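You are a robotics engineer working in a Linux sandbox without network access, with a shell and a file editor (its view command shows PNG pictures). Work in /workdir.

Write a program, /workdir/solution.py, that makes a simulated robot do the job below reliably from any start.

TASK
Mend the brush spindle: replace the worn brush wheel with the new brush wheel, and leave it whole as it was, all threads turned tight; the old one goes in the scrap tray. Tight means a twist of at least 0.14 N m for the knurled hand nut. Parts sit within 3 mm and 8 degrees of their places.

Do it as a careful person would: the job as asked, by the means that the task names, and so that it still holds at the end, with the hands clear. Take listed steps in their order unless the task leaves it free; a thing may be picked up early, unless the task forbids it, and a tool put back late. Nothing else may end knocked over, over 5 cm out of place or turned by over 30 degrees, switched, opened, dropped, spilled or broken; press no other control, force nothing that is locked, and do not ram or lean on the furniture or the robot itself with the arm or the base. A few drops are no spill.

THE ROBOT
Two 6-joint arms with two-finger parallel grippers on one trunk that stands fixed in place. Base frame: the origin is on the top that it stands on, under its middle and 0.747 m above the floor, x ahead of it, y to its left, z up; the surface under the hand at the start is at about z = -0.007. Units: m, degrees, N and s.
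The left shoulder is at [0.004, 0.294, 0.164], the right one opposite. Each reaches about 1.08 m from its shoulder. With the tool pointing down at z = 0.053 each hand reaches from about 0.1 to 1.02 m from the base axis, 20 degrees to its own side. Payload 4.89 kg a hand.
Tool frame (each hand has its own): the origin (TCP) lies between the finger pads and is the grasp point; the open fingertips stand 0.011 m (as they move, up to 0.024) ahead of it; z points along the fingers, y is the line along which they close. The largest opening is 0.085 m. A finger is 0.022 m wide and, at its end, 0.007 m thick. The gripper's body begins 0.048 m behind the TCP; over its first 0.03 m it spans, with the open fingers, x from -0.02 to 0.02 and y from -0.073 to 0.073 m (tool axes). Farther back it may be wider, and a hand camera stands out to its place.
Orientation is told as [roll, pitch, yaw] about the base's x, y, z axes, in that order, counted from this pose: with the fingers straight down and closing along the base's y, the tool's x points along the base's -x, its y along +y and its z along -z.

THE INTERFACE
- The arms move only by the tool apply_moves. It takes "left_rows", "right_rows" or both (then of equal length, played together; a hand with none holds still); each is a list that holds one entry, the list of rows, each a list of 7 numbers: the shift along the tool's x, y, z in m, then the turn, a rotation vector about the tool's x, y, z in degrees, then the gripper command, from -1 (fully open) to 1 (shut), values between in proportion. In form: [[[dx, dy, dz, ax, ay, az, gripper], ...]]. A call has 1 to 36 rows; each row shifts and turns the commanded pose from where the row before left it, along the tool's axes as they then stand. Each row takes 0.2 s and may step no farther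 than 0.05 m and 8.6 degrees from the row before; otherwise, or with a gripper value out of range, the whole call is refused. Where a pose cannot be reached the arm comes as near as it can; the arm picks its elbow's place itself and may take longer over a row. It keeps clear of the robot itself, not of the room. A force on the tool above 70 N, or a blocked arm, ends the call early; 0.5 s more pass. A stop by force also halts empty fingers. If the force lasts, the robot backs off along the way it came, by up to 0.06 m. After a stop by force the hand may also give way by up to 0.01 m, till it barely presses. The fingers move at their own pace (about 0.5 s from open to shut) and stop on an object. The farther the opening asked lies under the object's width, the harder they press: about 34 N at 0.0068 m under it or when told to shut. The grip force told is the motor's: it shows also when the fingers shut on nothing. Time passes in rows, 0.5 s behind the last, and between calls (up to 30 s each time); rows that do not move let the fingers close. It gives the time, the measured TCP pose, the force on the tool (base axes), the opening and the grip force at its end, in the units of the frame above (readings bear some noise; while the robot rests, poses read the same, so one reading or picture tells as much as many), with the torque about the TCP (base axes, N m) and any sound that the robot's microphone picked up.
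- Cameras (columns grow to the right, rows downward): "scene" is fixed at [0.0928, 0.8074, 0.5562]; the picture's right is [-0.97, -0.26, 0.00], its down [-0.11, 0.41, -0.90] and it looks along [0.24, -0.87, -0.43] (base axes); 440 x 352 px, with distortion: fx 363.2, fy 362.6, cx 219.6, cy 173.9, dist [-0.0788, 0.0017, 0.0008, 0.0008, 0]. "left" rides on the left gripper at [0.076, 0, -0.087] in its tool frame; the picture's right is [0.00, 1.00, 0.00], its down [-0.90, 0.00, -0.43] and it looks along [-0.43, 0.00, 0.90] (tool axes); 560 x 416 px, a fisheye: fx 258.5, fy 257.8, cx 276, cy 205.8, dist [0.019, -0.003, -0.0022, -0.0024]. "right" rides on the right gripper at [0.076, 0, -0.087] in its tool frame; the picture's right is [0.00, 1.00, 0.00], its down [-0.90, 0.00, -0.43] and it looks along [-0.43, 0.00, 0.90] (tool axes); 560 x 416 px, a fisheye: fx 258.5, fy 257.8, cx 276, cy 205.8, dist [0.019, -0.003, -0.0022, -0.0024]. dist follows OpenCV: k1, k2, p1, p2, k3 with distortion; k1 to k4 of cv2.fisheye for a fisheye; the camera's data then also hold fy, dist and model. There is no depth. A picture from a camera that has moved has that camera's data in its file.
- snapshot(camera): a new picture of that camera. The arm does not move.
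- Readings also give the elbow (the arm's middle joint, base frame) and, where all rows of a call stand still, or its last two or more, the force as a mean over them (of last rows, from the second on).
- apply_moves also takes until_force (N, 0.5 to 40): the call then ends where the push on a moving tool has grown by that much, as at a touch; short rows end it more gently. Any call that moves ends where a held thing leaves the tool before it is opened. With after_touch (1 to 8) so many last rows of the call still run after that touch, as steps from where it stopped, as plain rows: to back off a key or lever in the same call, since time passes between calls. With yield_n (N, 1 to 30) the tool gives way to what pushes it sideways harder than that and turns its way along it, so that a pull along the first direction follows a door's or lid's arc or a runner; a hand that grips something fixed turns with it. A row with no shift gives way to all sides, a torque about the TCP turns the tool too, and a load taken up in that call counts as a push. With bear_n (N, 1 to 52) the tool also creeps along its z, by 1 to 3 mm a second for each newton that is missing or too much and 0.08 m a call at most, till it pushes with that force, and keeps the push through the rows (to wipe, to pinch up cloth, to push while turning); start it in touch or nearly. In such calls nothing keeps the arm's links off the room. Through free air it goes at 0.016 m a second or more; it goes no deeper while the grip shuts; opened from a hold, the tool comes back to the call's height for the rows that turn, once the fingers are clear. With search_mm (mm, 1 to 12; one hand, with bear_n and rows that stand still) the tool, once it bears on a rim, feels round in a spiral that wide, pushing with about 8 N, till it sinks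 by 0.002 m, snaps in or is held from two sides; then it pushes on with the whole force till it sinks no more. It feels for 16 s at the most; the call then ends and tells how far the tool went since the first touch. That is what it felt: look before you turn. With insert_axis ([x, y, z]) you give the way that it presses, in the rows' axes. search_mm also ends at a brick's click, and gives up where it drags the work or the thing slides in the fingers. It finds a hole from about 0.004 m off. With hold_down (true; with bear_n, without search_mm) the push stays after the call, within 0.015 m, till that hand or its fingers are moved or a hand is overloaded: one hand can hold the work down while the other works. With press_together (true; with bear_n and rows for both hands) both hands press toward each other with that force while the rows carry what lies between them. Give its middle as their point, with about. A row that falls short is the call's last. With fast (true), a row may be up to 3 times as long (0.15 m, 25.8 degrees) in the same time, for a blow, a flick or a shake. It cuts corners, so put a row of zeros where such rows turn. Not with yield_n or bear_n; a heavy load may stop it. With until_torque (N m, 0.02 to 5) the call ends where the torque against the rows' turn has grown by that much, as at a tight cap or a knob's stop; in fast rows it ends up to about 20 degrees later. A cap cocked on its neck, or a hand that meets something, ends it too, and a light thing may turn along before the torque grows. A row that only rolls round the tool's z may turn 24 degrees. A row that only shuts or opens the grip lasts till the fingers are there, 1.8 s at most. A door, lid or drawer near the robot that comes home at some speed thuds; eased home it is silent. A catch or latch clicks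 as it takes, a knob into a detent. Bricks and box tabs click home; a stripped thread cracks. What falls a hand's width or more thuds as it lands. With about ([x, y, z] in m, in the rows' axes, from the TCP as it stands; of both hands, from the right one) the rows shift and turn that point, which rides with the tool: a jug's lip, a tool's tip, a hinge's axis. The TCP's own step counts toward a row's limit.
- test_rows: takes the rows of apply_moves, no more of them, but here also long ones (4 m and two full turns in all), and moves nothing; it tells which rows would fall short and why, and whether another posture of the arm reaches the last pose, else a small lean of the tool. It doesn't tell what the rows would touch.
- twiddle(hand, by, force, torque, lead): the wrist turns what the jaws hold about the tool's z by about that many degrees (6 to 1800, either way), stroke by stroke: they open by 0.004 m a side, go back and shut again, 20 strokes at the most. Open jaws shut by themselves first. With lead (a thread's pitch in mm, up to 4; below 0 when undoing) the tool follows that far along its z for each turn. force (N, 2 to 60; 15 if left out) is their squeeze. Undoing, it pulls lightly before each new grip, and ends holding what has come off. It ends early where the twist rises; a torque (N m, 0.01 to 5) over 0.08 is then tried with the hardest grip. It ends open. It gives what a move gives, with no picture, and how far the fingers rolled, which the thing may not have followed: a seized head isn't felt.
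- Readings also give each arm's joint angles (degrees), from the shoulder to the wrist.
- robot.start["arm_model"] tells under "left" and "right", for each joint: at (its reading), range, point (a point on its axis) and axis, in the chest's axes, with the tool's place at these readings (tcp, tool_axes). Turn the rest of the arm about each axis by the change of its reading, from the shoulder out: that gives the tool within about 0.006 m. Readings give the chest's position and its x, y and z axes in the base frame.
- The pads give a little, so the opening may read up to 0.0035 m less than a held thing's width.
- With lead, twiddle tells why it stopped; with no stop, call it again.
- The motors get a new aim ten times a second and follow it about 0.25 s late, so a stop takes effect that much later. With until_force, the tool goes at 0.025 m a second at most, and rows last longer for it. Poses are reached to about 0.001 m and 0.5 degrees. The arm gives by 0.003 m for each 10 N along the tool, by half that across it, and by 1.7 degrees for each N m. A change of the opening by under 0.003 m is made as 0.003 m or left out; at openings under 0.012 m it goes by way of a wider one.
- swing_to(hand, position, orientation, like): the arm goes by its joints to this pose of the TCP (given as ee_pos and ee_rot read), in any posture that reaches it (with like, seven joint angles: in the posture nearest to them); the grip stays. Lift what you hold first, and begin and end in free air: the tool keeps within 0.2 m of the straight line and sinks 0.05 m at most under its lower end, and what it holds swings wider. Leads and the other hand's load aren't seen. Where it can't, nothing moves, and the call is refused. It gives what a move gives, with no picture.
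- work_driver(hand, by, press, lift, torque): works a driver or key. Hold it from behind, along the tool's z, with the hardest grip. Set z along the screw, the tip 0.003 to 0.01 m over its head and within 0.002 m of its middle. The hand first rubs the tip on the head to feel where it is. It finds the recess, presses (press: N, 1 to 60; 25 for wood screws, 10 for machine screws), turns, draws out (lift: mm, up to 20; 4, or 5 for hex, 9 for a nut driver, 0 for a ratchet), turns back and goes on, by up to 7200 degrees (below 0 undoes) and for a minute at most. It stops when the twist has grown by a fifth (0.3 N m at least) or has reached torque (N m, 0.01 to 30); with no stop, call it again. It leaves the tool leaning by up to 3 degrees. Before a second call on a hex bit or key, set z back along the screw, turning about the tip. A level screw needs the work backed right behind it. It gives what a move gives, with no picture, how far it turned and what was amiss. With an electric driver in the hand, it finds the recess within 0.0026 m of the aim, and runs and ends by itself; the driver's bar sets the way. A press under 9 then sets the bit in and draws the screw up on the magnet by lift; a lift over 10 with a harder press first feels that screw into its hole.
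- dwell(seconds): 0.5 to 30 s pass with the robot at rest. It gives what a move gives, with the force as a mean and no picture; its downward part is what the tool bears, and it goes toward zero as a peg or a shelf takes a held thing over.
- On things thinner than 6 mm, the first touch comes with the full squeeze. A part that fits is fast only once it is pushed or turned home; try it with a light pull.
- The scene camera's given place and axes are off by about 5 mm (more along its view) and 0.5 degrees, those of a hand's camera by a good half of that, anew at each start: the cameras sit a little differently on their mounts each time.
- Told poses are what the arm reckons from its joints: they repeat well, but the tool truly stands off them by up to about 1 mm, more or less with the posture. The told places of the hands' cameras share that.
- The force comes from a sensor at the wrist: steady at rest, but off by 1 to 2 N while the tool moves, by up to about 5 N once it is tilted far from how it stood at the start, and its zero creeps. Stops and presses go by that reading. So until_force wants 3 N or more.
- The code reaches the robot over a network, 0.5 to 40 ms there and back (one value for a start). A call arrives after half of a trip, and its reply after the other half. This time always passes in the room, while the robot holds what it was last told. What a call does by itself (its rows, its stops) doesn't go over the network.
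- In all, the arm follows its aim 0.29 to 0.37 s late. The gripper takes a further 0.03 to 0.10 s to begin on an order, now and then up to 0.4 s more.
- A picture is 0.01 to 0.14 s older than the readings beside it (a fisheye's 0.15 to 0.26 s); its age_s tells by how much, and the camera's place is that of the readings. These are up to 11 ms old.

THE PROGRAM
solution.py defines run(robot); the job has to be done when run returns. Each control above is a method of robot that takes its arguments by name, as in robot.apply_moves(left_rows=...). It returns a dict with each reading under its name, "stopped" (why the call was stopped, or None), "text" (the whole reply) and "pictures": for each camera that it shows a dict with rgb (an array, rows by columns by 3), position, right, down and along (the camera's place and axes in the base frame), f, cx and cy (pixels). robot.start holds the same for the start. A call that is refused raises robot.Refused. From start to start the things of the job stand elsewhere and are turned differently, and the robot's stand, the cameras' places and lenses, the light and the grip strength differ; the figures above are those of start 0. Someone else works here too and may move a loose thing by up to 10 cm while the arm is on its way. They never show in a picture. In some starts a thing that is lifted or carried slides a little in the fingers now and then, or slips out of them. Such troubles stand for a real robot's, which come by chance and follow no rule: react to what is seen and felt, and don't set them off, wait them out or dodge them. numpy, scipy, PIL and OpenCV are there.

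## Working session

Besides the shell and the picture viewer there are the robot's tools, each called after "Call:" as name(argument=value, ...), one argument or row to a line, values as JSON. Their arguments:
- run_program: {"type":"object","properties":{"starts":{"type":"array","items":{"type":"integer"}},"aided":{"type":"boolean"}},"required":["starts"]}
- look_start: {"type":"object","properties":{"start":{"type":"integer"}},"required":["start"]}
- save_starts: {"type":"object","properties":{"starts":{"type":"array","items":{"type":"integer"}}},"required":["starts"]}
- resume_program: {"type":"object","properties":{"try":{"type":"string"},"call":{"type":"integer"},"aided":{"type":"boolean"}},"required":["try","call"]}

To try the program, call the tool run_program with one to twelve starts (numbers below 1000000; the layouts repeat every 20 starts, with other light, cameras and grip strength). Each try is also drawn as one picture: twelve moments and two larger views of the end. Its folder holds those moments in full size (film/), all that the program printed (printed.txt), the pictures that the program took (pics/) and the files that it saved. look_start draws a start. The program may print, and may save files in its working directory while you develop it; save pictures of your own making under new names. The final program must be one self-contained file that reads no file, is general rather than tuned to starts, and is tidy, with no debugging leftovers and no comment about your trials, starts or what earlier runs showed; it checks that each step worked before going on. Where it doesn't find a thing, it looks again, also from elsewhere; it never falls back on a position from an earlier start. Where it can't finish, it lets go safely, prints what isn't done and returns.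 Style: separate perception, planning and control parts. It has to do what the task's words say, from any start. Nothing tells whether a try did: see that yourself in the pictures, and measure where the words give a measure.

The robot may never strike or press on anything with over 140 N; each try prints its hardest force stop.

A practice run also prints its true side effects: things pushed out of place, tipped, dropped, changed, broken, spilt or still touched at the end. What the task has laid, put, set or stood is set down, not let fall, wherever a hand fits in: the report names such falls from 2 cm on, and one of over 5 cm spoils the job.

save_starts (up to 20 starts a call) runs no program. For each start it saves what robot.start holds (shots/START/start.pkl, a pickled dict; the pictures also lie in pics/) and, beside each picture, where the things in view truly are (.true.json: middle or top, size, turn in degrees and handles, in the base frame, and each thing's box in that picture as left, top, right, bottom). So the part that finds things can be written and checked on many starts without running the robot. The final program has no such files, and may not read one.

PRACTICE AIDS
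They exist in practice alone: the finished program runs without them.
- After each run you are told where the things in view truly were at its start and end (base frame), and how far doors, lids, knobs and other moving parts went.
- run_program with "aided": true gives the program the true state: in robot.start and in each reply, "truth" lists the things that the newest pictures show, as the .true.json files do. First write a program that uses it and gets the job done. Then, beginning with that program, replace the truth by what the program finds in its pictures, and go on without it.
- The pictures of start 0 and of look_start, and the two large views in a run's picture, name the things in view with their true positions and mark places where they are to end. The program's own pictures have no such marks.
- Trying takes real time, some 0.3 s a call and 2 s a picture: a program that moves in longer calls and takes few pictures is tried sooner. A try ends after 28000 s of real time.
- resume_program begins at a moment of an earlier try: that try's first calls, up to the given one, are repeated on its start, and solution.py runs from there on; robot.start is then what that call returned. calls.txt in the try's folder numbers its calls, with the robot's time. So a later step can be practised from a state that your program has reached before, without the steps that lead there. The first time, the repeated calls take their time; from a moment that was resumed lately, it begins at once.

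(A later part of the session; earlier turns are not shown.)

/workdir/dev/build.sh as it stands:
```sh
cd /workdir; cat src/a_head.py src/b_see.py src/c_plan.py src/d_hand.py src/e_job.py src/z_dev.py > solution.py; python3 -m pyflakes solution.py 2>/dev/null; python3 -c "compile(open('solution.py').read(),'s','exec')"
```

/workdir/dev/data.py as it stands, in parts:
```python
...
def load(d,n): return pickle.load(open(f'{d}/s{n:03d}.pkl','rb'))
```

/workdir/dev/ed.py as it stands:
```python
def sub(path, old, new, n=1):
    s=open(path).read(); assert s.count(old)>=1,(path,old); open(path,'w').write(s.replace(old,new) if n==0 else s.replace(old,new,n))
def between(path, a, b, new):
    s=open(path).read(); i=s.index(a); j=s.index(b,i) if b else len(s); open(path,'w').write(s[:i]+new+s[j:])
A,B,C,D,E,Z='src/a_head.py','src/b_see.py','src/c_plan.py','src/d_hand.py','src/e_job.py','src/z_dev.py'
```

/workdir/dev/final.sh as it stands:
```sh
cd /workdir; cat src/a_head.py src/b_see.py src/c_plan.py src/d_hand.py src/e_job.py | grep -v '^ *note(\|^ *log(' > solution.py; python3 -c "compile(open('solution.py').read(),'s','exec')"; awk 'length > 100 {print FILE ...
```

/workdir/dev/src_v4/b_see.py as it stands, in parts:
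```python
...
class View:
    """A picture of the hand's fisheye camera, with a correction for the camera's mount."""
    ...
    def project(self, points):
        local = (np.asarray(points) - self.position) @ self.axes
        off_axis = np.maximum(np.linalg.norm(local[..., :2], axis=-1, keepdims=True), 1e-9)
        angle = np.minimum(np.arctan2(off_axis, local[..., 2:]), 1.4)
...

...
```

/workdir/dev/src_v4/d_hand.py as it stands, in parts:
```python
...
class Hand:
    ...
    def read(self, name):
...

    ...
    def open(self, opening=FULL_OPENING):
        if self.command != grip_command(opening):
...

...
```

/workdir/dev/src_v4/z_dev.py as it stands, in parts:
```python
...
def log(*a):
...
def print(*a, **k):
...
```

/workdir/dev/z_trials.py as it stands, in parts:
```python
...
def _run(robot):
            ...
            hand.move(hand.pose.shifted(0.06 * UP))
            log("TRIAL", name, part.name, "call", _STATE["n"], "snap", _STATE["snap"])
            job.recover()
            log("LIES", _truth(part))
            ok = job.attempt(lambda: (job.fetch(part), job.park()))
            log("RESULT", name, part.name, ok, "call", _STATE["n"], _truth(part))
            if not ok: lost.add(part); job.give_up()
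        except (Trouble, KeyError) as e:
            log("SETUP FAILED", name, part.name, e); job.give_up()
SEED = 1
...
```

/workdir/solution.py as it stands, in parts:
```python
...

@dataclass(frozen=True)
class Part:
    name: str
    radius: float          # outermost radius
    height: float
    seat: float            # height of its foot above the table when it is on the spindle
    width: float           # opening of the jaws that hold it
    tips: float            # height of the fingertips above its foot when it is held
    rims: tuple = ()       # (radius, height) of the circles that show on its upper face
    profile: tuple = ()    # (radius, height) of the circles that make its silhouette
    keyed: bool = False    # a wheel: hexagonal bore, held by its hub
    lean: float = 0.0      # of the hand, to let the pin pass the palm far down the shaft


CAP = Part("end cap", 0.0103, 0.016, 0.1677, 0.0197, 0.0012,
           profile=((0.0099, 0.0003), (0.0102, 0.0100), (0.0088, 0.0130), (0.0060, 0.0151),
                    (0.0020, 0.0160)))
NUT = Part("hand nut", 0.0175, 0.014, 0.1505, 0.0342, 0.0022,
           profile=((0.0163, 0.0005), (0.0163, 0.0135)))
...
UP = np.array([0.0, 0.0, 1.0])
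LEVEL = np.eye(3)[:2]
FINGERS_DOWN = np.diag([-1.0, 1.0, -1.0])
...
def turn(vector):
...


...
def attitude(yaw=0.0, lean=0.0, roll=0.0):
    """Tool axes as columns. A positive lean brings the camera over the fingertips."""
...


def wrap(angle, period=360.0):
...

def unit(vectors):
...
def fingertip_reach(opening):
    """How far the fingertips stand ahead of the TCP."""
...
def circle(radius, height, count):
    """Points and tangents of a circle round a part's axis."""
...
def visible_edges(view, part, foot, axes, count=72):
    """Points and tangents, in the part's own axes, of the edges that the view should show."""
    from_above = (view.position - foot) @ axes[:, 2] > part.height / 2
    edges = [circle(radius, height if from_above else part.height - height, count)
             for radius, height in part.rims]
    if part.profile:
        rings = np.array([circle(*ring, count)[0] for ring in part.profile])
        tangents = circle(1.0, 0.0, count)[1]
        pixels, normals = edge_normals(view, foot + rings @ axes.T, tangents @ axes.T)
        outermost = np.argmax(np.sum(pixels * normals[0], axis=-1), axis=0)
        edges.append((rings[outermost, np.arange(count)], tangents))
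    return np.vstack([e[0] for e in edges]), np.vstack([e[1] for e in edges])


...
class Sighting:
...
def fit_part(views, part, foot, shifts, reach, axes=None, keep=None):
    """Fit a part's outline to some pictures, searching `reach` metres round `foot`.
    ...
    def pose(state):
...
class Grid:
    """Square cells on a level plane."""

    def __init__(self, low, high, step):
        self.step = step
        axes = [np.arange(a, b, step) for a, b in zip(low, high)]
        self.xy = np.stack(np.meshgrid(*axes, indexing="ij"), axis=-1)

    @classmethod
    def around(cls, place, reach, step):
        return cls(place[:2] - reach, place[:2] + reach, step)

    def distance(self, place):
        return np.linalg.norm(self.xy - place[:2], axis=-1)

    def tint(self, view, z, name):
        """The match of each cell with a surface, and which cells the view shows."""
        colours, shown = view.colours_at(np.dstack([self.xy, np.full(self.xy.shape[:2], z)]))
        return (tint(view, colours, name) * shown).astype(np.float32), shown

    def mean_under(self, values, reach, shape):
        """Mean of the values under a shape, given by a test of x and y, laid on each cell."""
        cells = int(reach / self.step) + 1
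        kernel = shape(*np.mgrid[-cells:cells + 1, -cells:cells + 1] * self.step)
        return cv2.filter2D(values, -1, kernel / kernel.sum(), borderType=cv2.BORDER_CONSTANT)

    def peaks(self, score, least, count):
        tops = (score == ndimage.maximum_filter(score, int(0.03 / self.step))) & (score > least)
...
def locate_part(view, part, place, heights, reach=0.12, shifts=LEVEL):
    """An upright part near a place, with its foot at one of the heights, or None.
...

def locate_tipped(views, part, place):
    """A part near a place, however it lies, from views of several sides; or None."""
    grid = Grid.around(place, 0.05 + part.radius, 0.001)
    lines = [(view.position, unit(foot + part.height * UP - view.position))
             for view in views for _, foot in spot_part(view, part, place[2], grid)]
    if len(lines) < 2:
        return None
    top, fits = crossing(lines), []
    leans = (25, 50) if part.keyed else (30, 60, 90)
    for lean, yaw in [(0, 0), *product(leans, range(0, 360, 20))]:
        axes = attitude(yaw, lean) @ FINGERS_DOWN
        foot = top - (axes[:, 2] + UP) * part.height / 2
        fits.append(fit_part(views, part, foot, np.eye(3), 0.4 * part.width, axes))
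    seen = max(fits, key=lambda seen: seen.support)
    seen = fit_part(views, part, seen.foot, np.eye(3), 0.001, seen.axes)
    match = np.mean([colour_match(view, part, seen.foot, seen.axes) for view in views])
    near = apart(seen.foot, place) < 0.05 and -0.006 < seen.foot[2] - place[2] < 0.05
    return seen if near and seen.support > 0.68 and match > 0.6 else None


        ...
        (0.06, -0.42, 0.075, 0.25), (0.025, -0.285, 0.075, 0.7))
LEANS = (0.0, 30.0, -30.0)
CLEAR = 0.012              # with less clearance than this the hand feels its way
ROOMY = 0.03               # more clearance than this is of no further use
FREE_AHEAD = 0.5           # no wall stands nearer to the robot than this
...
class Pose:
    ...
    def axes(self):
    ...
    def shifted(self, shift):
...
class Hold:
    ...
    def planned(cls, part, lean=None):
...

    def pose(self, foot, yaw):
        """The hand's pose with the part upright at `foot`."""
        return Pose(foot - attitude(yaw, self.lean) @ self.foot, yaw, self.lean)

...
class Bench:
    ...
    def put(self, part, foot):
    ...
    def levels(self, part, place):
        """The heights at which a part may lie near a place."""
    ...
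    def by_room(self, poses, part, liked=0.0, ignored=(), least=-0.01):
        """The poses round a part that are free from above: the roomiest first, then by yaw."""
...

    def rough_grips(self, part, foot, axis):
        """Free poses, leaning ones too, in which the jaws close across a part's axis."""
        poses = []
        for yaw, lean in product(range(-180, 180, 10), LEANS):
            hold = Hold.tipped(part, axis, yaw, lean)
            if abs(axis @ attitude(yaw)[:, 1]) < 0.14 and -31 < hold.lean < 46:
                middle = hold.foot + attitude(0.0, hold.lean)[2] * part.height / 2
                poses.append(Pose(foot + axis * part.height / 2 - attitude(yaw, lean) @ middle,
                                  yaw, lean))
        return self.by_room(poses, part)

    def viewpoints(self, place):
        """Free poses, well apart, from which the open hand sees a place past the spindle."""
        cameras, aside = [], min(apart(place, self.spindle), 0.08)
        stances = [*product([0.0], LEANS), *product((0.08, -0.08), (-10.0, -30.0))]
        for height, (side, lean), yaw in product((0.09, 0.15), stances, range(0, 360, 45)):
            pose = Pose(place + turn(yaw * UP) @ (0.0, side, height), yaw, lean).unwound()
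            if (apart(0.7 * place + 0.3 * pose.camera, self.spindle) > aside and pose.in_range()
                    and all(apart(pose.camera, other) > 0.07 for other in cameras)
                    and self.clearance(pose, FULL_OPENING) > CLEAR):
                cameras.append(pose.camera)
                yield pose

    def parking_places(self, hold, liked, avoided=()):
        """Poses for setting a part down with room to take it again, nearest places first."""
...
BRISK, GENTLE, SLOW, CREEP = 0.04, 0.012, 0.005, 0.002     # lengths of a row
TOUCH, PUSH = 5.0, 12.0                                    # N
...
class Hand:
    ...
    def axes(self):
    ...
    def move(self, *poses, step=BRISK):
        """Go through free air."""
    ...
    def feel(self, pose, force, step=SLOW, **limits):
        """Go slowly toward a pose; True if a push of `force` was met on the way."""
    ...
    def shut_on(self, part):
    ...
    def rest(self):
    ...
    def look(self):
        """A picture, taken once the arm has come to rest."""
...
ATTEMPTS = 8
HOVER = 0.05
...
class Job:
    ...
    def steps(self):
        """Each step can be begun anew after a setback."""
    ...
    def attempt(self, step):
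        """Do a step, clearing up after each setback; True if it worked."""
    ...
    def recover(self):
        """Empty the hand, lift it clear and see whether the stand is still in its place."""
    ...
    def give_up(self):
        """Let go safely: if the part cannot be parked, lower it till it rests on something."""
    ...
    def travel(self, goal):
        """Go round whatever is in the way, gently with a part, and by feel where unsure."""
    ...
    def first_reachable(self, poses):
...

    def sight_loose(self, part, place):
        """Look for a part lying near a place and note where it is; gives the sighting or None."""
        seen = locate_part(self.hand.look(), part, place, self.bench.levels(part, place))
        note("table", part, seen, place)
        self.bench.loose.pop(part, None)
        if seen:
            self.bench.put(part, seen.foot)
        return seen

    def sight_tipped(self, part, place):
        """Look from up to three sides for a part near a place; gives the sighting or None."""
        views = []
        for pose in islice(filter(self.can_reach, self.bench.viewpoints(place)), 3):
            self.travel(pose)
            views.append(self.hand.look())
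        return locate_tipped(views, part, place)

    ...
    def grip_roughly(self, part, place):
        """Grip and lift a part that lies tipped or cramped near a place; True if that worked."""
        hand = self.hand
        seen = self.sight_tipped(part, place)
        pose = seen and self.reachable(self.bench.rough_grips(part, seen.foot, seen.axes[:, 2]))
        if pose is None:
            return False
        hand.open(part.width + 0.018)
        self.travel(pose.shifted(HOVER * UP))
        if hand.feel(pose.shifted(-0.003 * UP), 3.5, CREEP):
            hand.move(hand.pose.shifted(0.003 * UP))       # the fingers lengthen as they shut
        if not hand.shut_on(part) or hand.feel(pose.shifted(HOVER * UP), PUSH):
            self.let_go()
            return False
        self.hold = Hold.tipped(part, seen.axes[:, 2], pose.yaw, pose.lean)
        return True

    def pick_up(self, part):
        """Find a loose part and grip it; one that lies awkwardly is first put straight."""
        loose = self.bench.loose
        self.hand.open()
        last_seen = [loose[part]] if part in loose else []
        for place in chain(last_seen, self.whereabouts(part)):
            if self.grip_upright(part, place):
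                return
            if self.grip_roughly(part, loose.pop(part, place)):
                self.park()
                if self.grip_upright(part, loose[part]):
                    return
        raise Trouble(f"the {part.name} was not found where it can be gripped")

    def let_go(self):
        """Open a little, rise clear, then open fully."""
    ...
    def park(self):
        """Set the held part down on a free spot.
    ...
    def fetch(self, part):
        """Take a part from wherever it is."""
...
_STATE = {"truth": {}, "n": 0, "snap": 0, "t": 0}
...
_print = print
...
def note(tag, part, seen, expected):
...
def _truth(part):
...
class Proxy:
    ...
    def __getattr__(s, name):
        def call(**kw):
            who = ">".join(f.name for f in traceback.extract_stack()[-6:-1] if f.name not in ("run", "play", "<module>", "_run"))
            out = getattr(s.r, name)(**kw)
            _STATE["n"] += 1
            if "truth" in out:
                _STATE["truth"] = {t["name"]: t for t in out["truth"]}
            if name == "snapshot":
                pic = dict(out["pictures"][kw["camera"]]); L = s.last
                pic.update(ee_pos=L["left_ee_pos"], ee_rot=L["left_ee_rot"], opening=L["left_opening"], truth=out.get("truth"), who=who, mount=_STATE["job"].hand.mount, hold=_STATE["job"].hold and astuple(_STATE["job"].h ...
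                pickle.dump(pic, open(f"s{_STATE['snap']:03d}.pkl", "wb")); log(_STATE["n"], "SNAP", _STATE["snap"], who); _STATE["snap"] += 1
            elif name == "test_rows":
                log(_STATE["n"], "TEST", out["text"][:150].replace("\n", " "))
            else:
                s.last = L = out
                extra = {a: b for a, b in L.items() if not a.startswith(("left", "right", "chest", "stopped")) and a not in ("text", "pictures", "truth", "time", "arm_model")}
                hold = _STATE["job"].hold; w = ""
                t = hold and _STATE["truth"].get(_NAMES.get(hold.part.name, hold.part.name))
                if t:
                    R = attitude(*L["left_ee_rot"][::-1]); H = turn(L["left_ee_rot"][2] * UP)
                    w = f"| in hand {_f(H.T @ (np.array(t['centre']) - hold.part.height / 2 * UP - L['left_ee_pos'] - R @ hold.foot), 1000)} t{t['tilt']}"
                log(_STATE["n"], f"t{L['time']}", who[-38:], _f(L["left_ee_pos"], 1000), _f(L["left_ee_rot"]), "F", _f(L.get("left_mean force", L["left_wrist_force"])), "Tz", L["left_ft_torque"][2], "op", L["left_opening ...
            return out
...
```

```bash
cd /workdir && sh dev/at.sh 035_start2 48 5 1 | cut -c1-200; grep "^48 " runs/035_start2/log.txt | grep -o "{.*"; grep "^TIPPED\|^NOTE table" runs/035_start2/log.txt | head -6 | tr -d "'" | cut -c1-150; sh dev/at.sh 035_start9 240 5 0 | cut -c1-200; grep "FAILED" runs/035_start9/log.txt; python3 - <<'EOF'
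import pickle,re
exec(open('src/a_head.py').read()+open('src/b_see.py').read())
from PIL import Image
L=open('runs/035_start2/log.txt').read()
m=[m for m in re.finditer(r'TIPPED end cap \[(\S+) (\S+) \S+\] (\d+) (\d)',L) if abs(float(m[1])-295)+abs(float(m[2])+17)<25]
n=int(m[0][3]) if m else 13; print(len(m),n); tiles=[]
for i in range(n,n+3):
    p=pickle.load(open(f'runs/035_start2/s{i:03d}.pkl','rb')); v=View(p,p['mount']); c=v.project(np.array([.295,-.017,.01])).astype(int); w=45
    tiles.append(cv2.resize(np.asarray(p['rgb'],np.uint8)[c[1]-w:c[1]+w,c[0]-w:c[0]+w],None,fx=3,fy=3,interpolation=cv2.INTER_CUBIC))
Image.fromarray(np.hstack(tiles)).save('dev/cap.png')
EOF
```

```text
43 t49.0 grip>open [207.9 55.8 223.0] [-0.1 -0.1 -29.9] F [0.1 0.1 -0.3] Tz -0.01 op 0.0374 0.0 
44 t51.0 approach>feel [208.3 55.6 193.0] [-0.1 -0.1 -29.9] F [0.4 0.0 0.2] Tz 0.01 op 0.0374 0.2 
45 t52.0 shut_on>open [208.3 55.6 193.1] [-0.1 -0.1 -30.4] F [0.3 0.1 0.6] Tz 0.02 op 0.0209 41.2 
46 t54.8 fetch>lift_off [208.0 55.9 213.3] [-0.1 0.0 -30.4] F [0.2 0.2 -0.5] Tz -0.01 op 0.0209 40.8 {'heard': 'pop'} | in hand [1.3 -0.2 0.2] t0
47 TEST every row is in reach
48 t60.8 travel>move [369.0 59.4 65.1] [-0.1 0.0 -30.4] F [0.4 0.1 -0.1] Tz 0.02 op 0.0 33.3 STOP r 27 the held thing left the tool | in hand [13.9 -85.0 -37.6] t108
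PRINT Setback: r 27 the held thing left the tool 
NOTE table end cap snap 18 [-1.2 0.9 0.0] sup 0.60 vs truth [-2.4 2.4 -2.1] tilt 90 yaw 95.0
NOTE table end cap snap 19 [-1.0 5.2 0.0] sup 0.61 vs truth [-1.4 2.6 -2.1] tilt 90 yaw 74.0
NOTE table end cap snap 20 [-1.8 0.7 0.0] sup 0.60 vs truth [-2.2 2.2 -2.1] tilt 90 yaw 75.0
TIPPED end cap [329.8 -15.8 -0.1] 21 3 ([321.1 -15.8 8.2], [0.97 -0.25 -0.03], 0.79) truth [330 -18 10] tilt 90 yaw 75.0
NOTE table end cap snap 27 [-4.0 4.7 0.0] sup 0.54 vs truth [-2.3 3.0 -2.1] tilt 90 yaw 75.0
NOTE table end cap snap 28 [-0.5 -0.5 0.0] sup 0.61 vs truth [-1.7 2.5 -2.1] tilt 90 yaw 76.0
235 t384.8 approach>feel [355.7 204.0 19.8] [0.1 30.0 45.1] F [-0.7 -1.5 -0.4] Tz -0.05 op 0.0376 0.1 
236 t385.9 shut_on>open [355.7 204.0 19.8] [0.1 30.0 45.1] F [-0.7 -1.2 -0.4] Tz -0.04 op 0.0 22.3 
237 TEST every row is in reach
238 t392.1 travel>move [102.4 206.2 59.3] [0.1 29.8 -29.6] F [-0.9 -1.3 -0.8] Tz -0.09 op 0.0 22.0 | in hand [315.6 84.1 -39.8] t0
239 t393.8 touch_down>feel [102.6 206.1 35.4] [0.1 30.0 -30.1] F [-1.5 -1.6 -0.8] Tz -0.11 op 0.0 22.4 | in hand [314.7 86.8 -15.9] t0
240 t396.6 touch_down>feel [102.8 205.8 18.4] [0.1 29.9 -30.1] F [-0.8 -1.8 0.3] Tz -0.11 op 0.0 22.1 STOP r 11 force | in hand [314.3 87.0 1.1] t0
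PRINT FAILED KeyError(Part(name='end cap', radius=0.0103, height=0.016, seat=0.1677, width=0.0197, tips=0.0012, rims=(), profile=((0.0099, 0.0003), (0.0102, 0.01), (0.0088, 0.013), (0.006, 0.0151), (0.002, 0.016))
11 55
```

View /workdir/dev/cap.png

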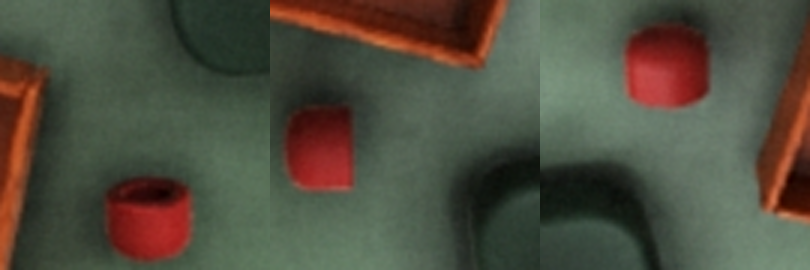

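```bash
cd /workdir && python3 - <<'EOF'
exec(open('dev/ed.py').read())
sub(A,'''    keyed: bool = False ''','''    socket: float = 0.0    # radius of a hollow that shows only in its underside
    keyed: bool = False ''')
sub(A,'''0.1677, 0.0197, 0.0012,
''','''0.1677, 0.0197, 0.0012, socket=0.0062,
''')
sub(B,'''    if part.profile:
        rings =''','''    if part.socket and unit(view.position - foot) @ axes[:, 2] < -0.3:
        edges.append(circle(part.socket, 0.0, count))
    if part.profile:
        rings =''')
sub(B,'''    for lean, yaw in [(0, 0), *product(''','''    for lean, yaw in [(0, 0), (180 * bool(part.socket), 0), *product(''')
sub(B,'''def locate_tipped(''','''def is_toppled(view, part, seen):
    """Whether a part with a socket, sighted as upright, lies on its side or its head."""
    upturned = fit_part([view], part, seen.foot + part.height * UP, LEVEL, 0.006, FINGERS_DOWN)
    return seen.support < 0.75 or upturned.support > 0.85


def locate_tipped(''')
between(C,'''    @classmethod
    def tipped(''','''    def pose(self, foot, yaw):''','''    @classmethod
    def tipped(cls, part, tilt, lean):
        """For a tipped part that is gripped at a lean and righted as far as the hand can."""
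        final = float(np.clip(lean - tilt, *LEAN_RANGE))
        middle = cls.planned(part, (lean + final) / 2).middle
        return cls(part, middle - attitude(0.0, final)[2] * part.height / 2, final)

    @property
    def middle(self):
        return self.foot + attitude(0.0, self.lean)[2] * self.part.height / 2

''')
sub(C,'''@dataclass(frozen=True)
class Hold:''','''def tilt_toward(part, axis, yaw):
    """How far a part is tipped along a direction. One without a socket may lie either way up."""
    along, _, up = axis @ turn(yaw * UP)
    tilt = np.degrees(np.arctan2(along, up))
    return wrap(tilt + 20) - 20 if part.socket else wrap(tilt, 180.0)


@dataclass(frozen=True)
class Hold:''')
sub(C,'''LEANS = (0.0, 30.0, -30.0)
''','''LEANS = (0.0, 30.0, -30.0)
LEAN_RANGE = (-30.0, 55.0)                     # within it camera and wrist clear the table
''')
between(C,'    def rough_grips(','    def viewpoints(','''    def rough_grips(self, part, foot, axis):
        """Free poses with the jaws across a part's axis, from which it can be righted.

        A part on its head can only be laid on its side at first.
        """
        poses, middle = [], foot + axis * part.height / 2
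        for yaw, lean in product(range(-180, 180, 10), LEANS):
            tilt = tilt_toward(part, axis, yaw)
            hold = Hold.tipped(part, tilt, lean)
            if (abs(axis @ attitude(yaw)[:, 1]) < 0.14
                    and abs(hold.lean - lean) > min(0.55 * abs(tilt), 80) - 3):
                poses.append(Pose(middle - attitude(yaw, lean) @ hold.middle, yaw, lean))
        return self.by_room(poses, part)

''')
between(E,'    def sight_loose(','    def sight_tipped(','''    def sight_loose(self, part, place):
        """Look for a part near a place and note where it is; gives the sighting if upright."""
        view = self.hand.look()
        seen = locate_part(view, part, place, self.bench.levels(part, place))
        note("table", part, seen, place)
        self.bench.loose.pop(part, None)
        if seen is None:
            return None
        self.bench.put(part, seen.foot)
        return None if part.socket and is_toppled(view, part, seen) else seen

''')
between(E,'''        if hand.feel(pose.shifted(-0.003 * UP), 3.5, CREEP):''','    def pick_up(','''        if hand.feel(pose.shifted(-0.003 * UP), 3.5, CREEP):
            lengthening = fingertip_reach(part.width) - fingertip_reach(hand.opening)
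            hand.move(hand.pose.shifted(lengthening * UP))
        hand.open(part.width - 0.006)
        if not (hand.opening > part.width - 0.003 and hand.shut_on(part)
                and not hand.feel(pose.shifted(HOVER * UP), PUSH)):
            self.let_go()
            return False
        self.hold = Hold.tipped(part, tilt_toward(part, seen.axes[:, 2], pose.yaw), pose.lean)
        return True

''')
EOF
sh dev/final.sh; sh dev/build.sh
cat > dev/z_cap.py <<'EOF'

def print(*a, **k):
    _print("PRINT", *a, file=_LOG, flush=True) if not k else _print(*a, **k)
def _run(robot):
    global ATTEMPTS
    job = Job(robot); hand = job.hand
    rng = np.random.default_rng(int(abs(robot.start["left_ee_pos"][0] * 1e4)))
    for name, step in list(job.steps())[:3]:
        log("STEP", name)
        if not job.attempt(step):
            return
    bench = job.bench; ATTEMPTS = 4; lost = set()
    for part in (CAP, NUT, CAP, CAP, NUT, CAP, CAP):
        if part in lost: continue
        try:
            if not job.attempt(lambda: job.fetch(part)):
                lost.add(part); continue
            job.hold = replace(job.hold, lean=rng.uniform(35, 55))
            job.travel(job.first_reachable(bench.parking_places(job.hold, 0.0)).shifted(rng.uniform(0.05, 0.12) * UP))
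            hand.move(replace(hand.pose, lean=hand.pose.lean + 20))
            hand.open(hand.opening + 0.012); hand.rest(); job.hold = None
            hand.move(replace(hand.pose, lean=30))
            log("TRIAL", "drop", part.name, "call", _STATE["n"], "snap", _STATE["snap"])
            job.recover()
            log("LIES", _truth(part))
            ok = job.attempt(lambda: (job.fetch(part), job.park()))
            log("RESULT", "drop", part.name, ok, "call", _STATE["n"], _truth(part))
            if not ok: lost.add(part); job.give_up()
        except (Trouble, KeyError) as e:
            log("SETUP FAILED", part.name, e); job.give_up()
    for name, step in list(job.steps())[10:12]:
        log("STEP", name); log("TRIAL", name, job.attempt(step), _truth(NUT))
EOF
cat dev/z_cap.py >> solution.py
```

```text
1675 solution.py
```

Call:
run_program(
  starts=[12,15,18],
  aided=true,
)

```text
start 12: the program ran to its end; ended at 1185 s after 823 calls; force stops 0; side effects: bs cap is still touched; picture: runs/036_start12/film.png
truly, at the start (base frame, m): spindle stand middle [0.449, 0.137, 0.081], turned -83.0 degrees; black brush wheel middle [0.449, 0.137, 0.049], turned -83.0 degrees; new brush wheel middle [0.271, 0.149, 0.005], turned -28.0 degrees; buffing wheel middle [0.449, 0.137, 0.121], turned -83.0 degrees; clamp flange middle [0.449, 0.137, 0.138], turned -83.0 degrees; knurled hand nut middle [0.449, 0.137, 0.151], turned -83.0 degrees; end cap middle [0.449, 0.137, 0.169], turned -83.0 degrees; worn brush wheel middle [0.449, 0.137, 0.085], turned -83.0 degrees; scrap tray inside top [0.261, -0.018, -0.003], turned -105.0 degrees; leaflet middle [0.64, 0.083, 0.125], turned -99.0 degrees; scrap tray middle [0.261, -0.018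, 0.004], turned -105.0 degrees
truly, at the end (base frame, m): spindle stand middle [0.449, 0.137, 0.081], turned -84.0 degrees; black brush wheel middle [0.449, 0.137, 0.049], turned -84.0 degrees; new brush wheel middle [0.271, 0.149, 0.005], turned -28.0 degrees; buffing wheel middle [0.449, 0.137, 0.121], turned -84.0 degrees; clamp flange middle [0.449, 0.137, 0.138], turned -84.0 degrees; knurled hand nut middle [0.449, 0.137, 0.151], turned -49.0 degrees; end cap middle [0.446, 0.136, 0.176], turned 23.0 degrees; worn brush wheel middle [0.449, 0.137, 0.085], turned -84.0 degrees; scrap tray inside top [0.261, -0.018, -0.003], turned -105.0 degrees; leaflet middle [0.64, 0.083, 0.125], turned -99.0 degrees; scrap tray middle [0.261, -0.018, 0.004], turned -105.0 degrees

start 15: the program ran to its end; ended at 2119 s after 1407 calls; force stops 0; side effects: bs cap is still touched; picture: runs/036_start15/film.png
truly, at the start (base frame, m): spindle stand middle [0.394, 0.168, 0.085], turned -127.0 degrees; black brush wheel middle [0.394, 0.168, 0.053], turned -127.0 degrees; new brush wheel middle [0.212, 0.326, 0.009], turned -130.0 degrees; buffing wheel middle [0.394, 0.168, 0.125], turned -127.0 degrees; clamp flange middle [0.394, 0.168, 0.142], turned -127.0 degrees; knurled hand nut middle [0.394, 0.168, 0.155], turned -127.0 degrees; end cap middle [0.394, 0.168, 0.173], turned -127.0 degrees; worn brush wheel middle [0.394, 0.168, 0.089], turned -127.0 degrees; scrap tray inside top [0.425, -0.036, 0.001], turned -108.0 degrees; leaflet middle [0.663, 0.025, 0.129], turned -96.0 degrees; scrap tray middle [0.425, -0.036, 0.008], turned -108.0 degrees
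truly, at the end (base frame, m): spindle stand middle [0.394, 0.168, 0.085], turned -127.0 degrees; black brush wheel middle [0.394, 0.168, 0.053], turned -127.0 degrees; new brush wheel middle [0.212, 0.326, 0.009], turned -130.0 degrees; buffing wheel middle [0.394, 0.168, 0.125], turned -127.0 degrees; clamp flange middle [0.394, 0.168, 0.142], turned -127.0 degrees; knurled hand nut middle [0.287, 0.061, 0.014], turned -89.0 degrees; end cap middle [0.391, 0.166, 0.18], turned -178.0 degrees; worn brush wheel middle [0.394, 0.168, 0.089], turned -127.0 degrees; scrap tray inside top [0.425, -0.036, 0.001], turned -108.0 degrees; scrap tray middle [0.425, -0.036, 0.008], turned -108.0 degrees; leaflet middle [0.663, 0.025, 0.129], turned -96.0 degrees

start 18: the program ran to its end; ended at 2338 s after 1262 calls; force stops 0; side effects: none; picture: runs/036_start18/film.png
truly, at the start (base frame, m): spindle stand middle [0.339, 0.157, 0.079], turned -83.0 degrees; black brush wheel middle [0.339, 0.157, 0.048], turned -83.0 degrees; new brush wheel middle [0.472, 0.031, 0.004], turned -172.0 degrees; buffing wheel middle [0.339, 0.157, 0.119], turned -83.0 degrees; clamp flange middle [0.339, 0.157, 0.136], turned -83.0 degrees; knurled hand nut middle [0.339, 0.157, 0.149], turned -83.0 degrees; end cap middle [0.339, 0.157, 0.167], turned -83.0 degrees; worn brush wheel middle [0.339, 0.157, 0.084], turned -83.0 degrees; scrap tray inside top [0.265, -0.061, -0.005], turned -113.0 degrees; leaflet middle [0.73, 0.055, 0.124], turned -95.0 degrees; spares box lid middle [0.81, 0.519, 0.058], turned -96.0 degrees; spares box middle [0.81, 0.519, 0.029], turned -96.0 degrees
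truly, at the end (base frame, m): spindle stand middle [0.339, 0.157, 0.079], turned -83.0 degrees; black brush wheel middle [0.339, 0.157, 0.048], turned -83.0 degrees; new brush wheel middle [0.472, 0.031, 0.004], turned -172.0 degrees; buffing wheel middle [0.339, 0.157, 0.119], turned -83.0 degrees; clamp flange middle [0.339, 0.157, 0.136], turned -83.0 degrees; knurled hand nut middle [0.339, 0.157, 0.149], turned -13.0 degrees; end cap middle [0.692, 0.298, 0.001], turned 86.0 degrees; worn brush wheel middle [0.339, 0.157, 0.084], turned -83.0 degrees; scrap tray inside top [0.265, -0.061, -0.005], turned -113.0 degrees; spares box lid middle [0.81, 0.519, 0.058], turned -96.0 degrees; spares box middle [0.81, 0.519, 0.029], turned -96.0 degrees; leaflet middle [0.73, 0.055, 0.124], turned -95.0 degrees
```

```bash
cd /workdir; wc -l src/*.py; cat dev/res.sh dev/tr.sh dev/final.sh dev/build.sh; sh dev/res.sh runs/036*
```

```text
  130 src/a_head.py
  486 src/b_see.py
  351 src/c_plan.py
  144 src/d_hand.py
  572 src/e_job.py
   71 src/z_dev.py
 1754 total
for d in "$@"; do echo -n $d; grep "^TRIAL\|^LIES\|^RESULT\|^SETUP" $d/log.txt | tr '\n' ' ' | sed 's/TRIAL/\n/g; s/SETUP/\nSETUP/g; s/RESULT [a-z ]*/=> /g; s/truth //g; s/ yaw [-0-9.]*//g; s/ brush wheel//g; s/LIES//g; s/ snap [0-9]*//g; s/ call//g; s/clamp //g' | cut -c1-110; echo; done
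# usage: tr.sh run fromcall lines
sed -n "/^TRIAL.* call $2 /,/^RESULT/p" runs/$1/log.txt | grep "^TIPPED\|^NOTE table\|^PRINT\|^LIES\|shut_on\|STOP" | sed 's/stopped in row/r/; s/(left hand): the force on the tool changed by[^|{]*/force /; s/(left hand): //; s/; the commanded pose[^|{]*/ /; s/^\([0-9]*\) t[0-9.]* [a-z_>]*>\([a-z_]*>[a-z_]*\) /\1 \2 /; s/  */ /g; s/F \[[^]]*\] Tz [-0-9.]*//; s/NOTE //' | tr -d "'" | cut -c1-150 | head -$3; echo
cd /workdir; cat src/a_head.py src/b_see.py src/c_plan.py src/d_hand.py src/e_job.py | grep -v '^ *note(\|^ *log(' > solution.py; python3 -c "compile(open('solution.py').read(),'s','exec')"; awk 'length > 100 {print FILENAME": "FNR": "$0}' solution.py; wc -l solution.py
cd /workdir; cat src/a_head.py src/b_see.py src/c_plan.py src/d_hand.py src/e_job.py src/z_dev.py > solution.py; python3 -m pyflakes solution.py 2>/dev/null; python3 -c "compile(open('solution.py').read(),'s','exec')"
runs/036_start12
 drop end cap 124  [394 621 3] tilt 90 => True 204 [329 240 1] tilt 0 
 drop hand nut 219  [359 252 0] tilt 0 => True 268 [430 -20 0] tilt 0 
 drop end cap 282  [474 390 1] tilt 0 => True 330 [390 280 1] tilt 0 
 drop end cap 344  [351 279 1] tilt 166 => True 403 [330 238 1] tilt 173 
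 drop hand nut 418  [379 273 0] tilt 0 => True 467 [430 -20 0] tilt 0 
 drop end cap 481  [388 277 1] tilt 173 => True 508 [320 231 1] tilt 173 
 drop end cap 522  [426 282 3] tilt 104 => True 578 [327 238 1] tilt 173 
 screw the hand nut tight True [449 137 151] tilt 0 
 press the end cap on False [449 137 151] tilt 0 

runs/036_start15
 drop end cap 127  [499 457 7] tilt 90 => True 231 [390 320 5] tilt 0 
 drop hand nut 246  [436 298 4] tilt 0 => True 295 [289 61 4] tilt 0 
 drop end cap 309  [741 361 7] tilt 90 => True 372 [248 123 7] tilt 90 
 drop end cap 387  [482 334 7] tilt 90 => True 436 [250 121 7] tilt 90 
 drop hand nut 451  [396 325 14] tilt 90 => False 677 [287 61 14] tilt 90 
 drop end cap 695  [166 -140 7] tilt 90 => True 890 [249 123 5] tilt 166 
 drop end cap 904  [310 234 7] tilt 90 => True 1007 [390 316 5] tilt 173 
 screw the hand nut tight False [287 59 14] tilt 90 
 press the end cap on False [287 61 14] tilt 90 

runs/036_start18
 drop end cap 124  [365 392 -1] tilt 173 => True 172 [489 159 -1] tilt 173 
 drop hand nut 186  [396 305 9] tilt 90 => True 235 [188 117 9] tilt 90 
 drop end cap 249  [419 206 1] tilt 90 => True 309 [490 159 -1] tilt 0 
 drop end cap 323  [692 298 1] tilt 90 => False 572 [692 298 1] tilt 90 
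 screw the hand nut tight True [339 157 149] tilt 180 
 press the end cap on False [339 157 149] tilt 180 
```

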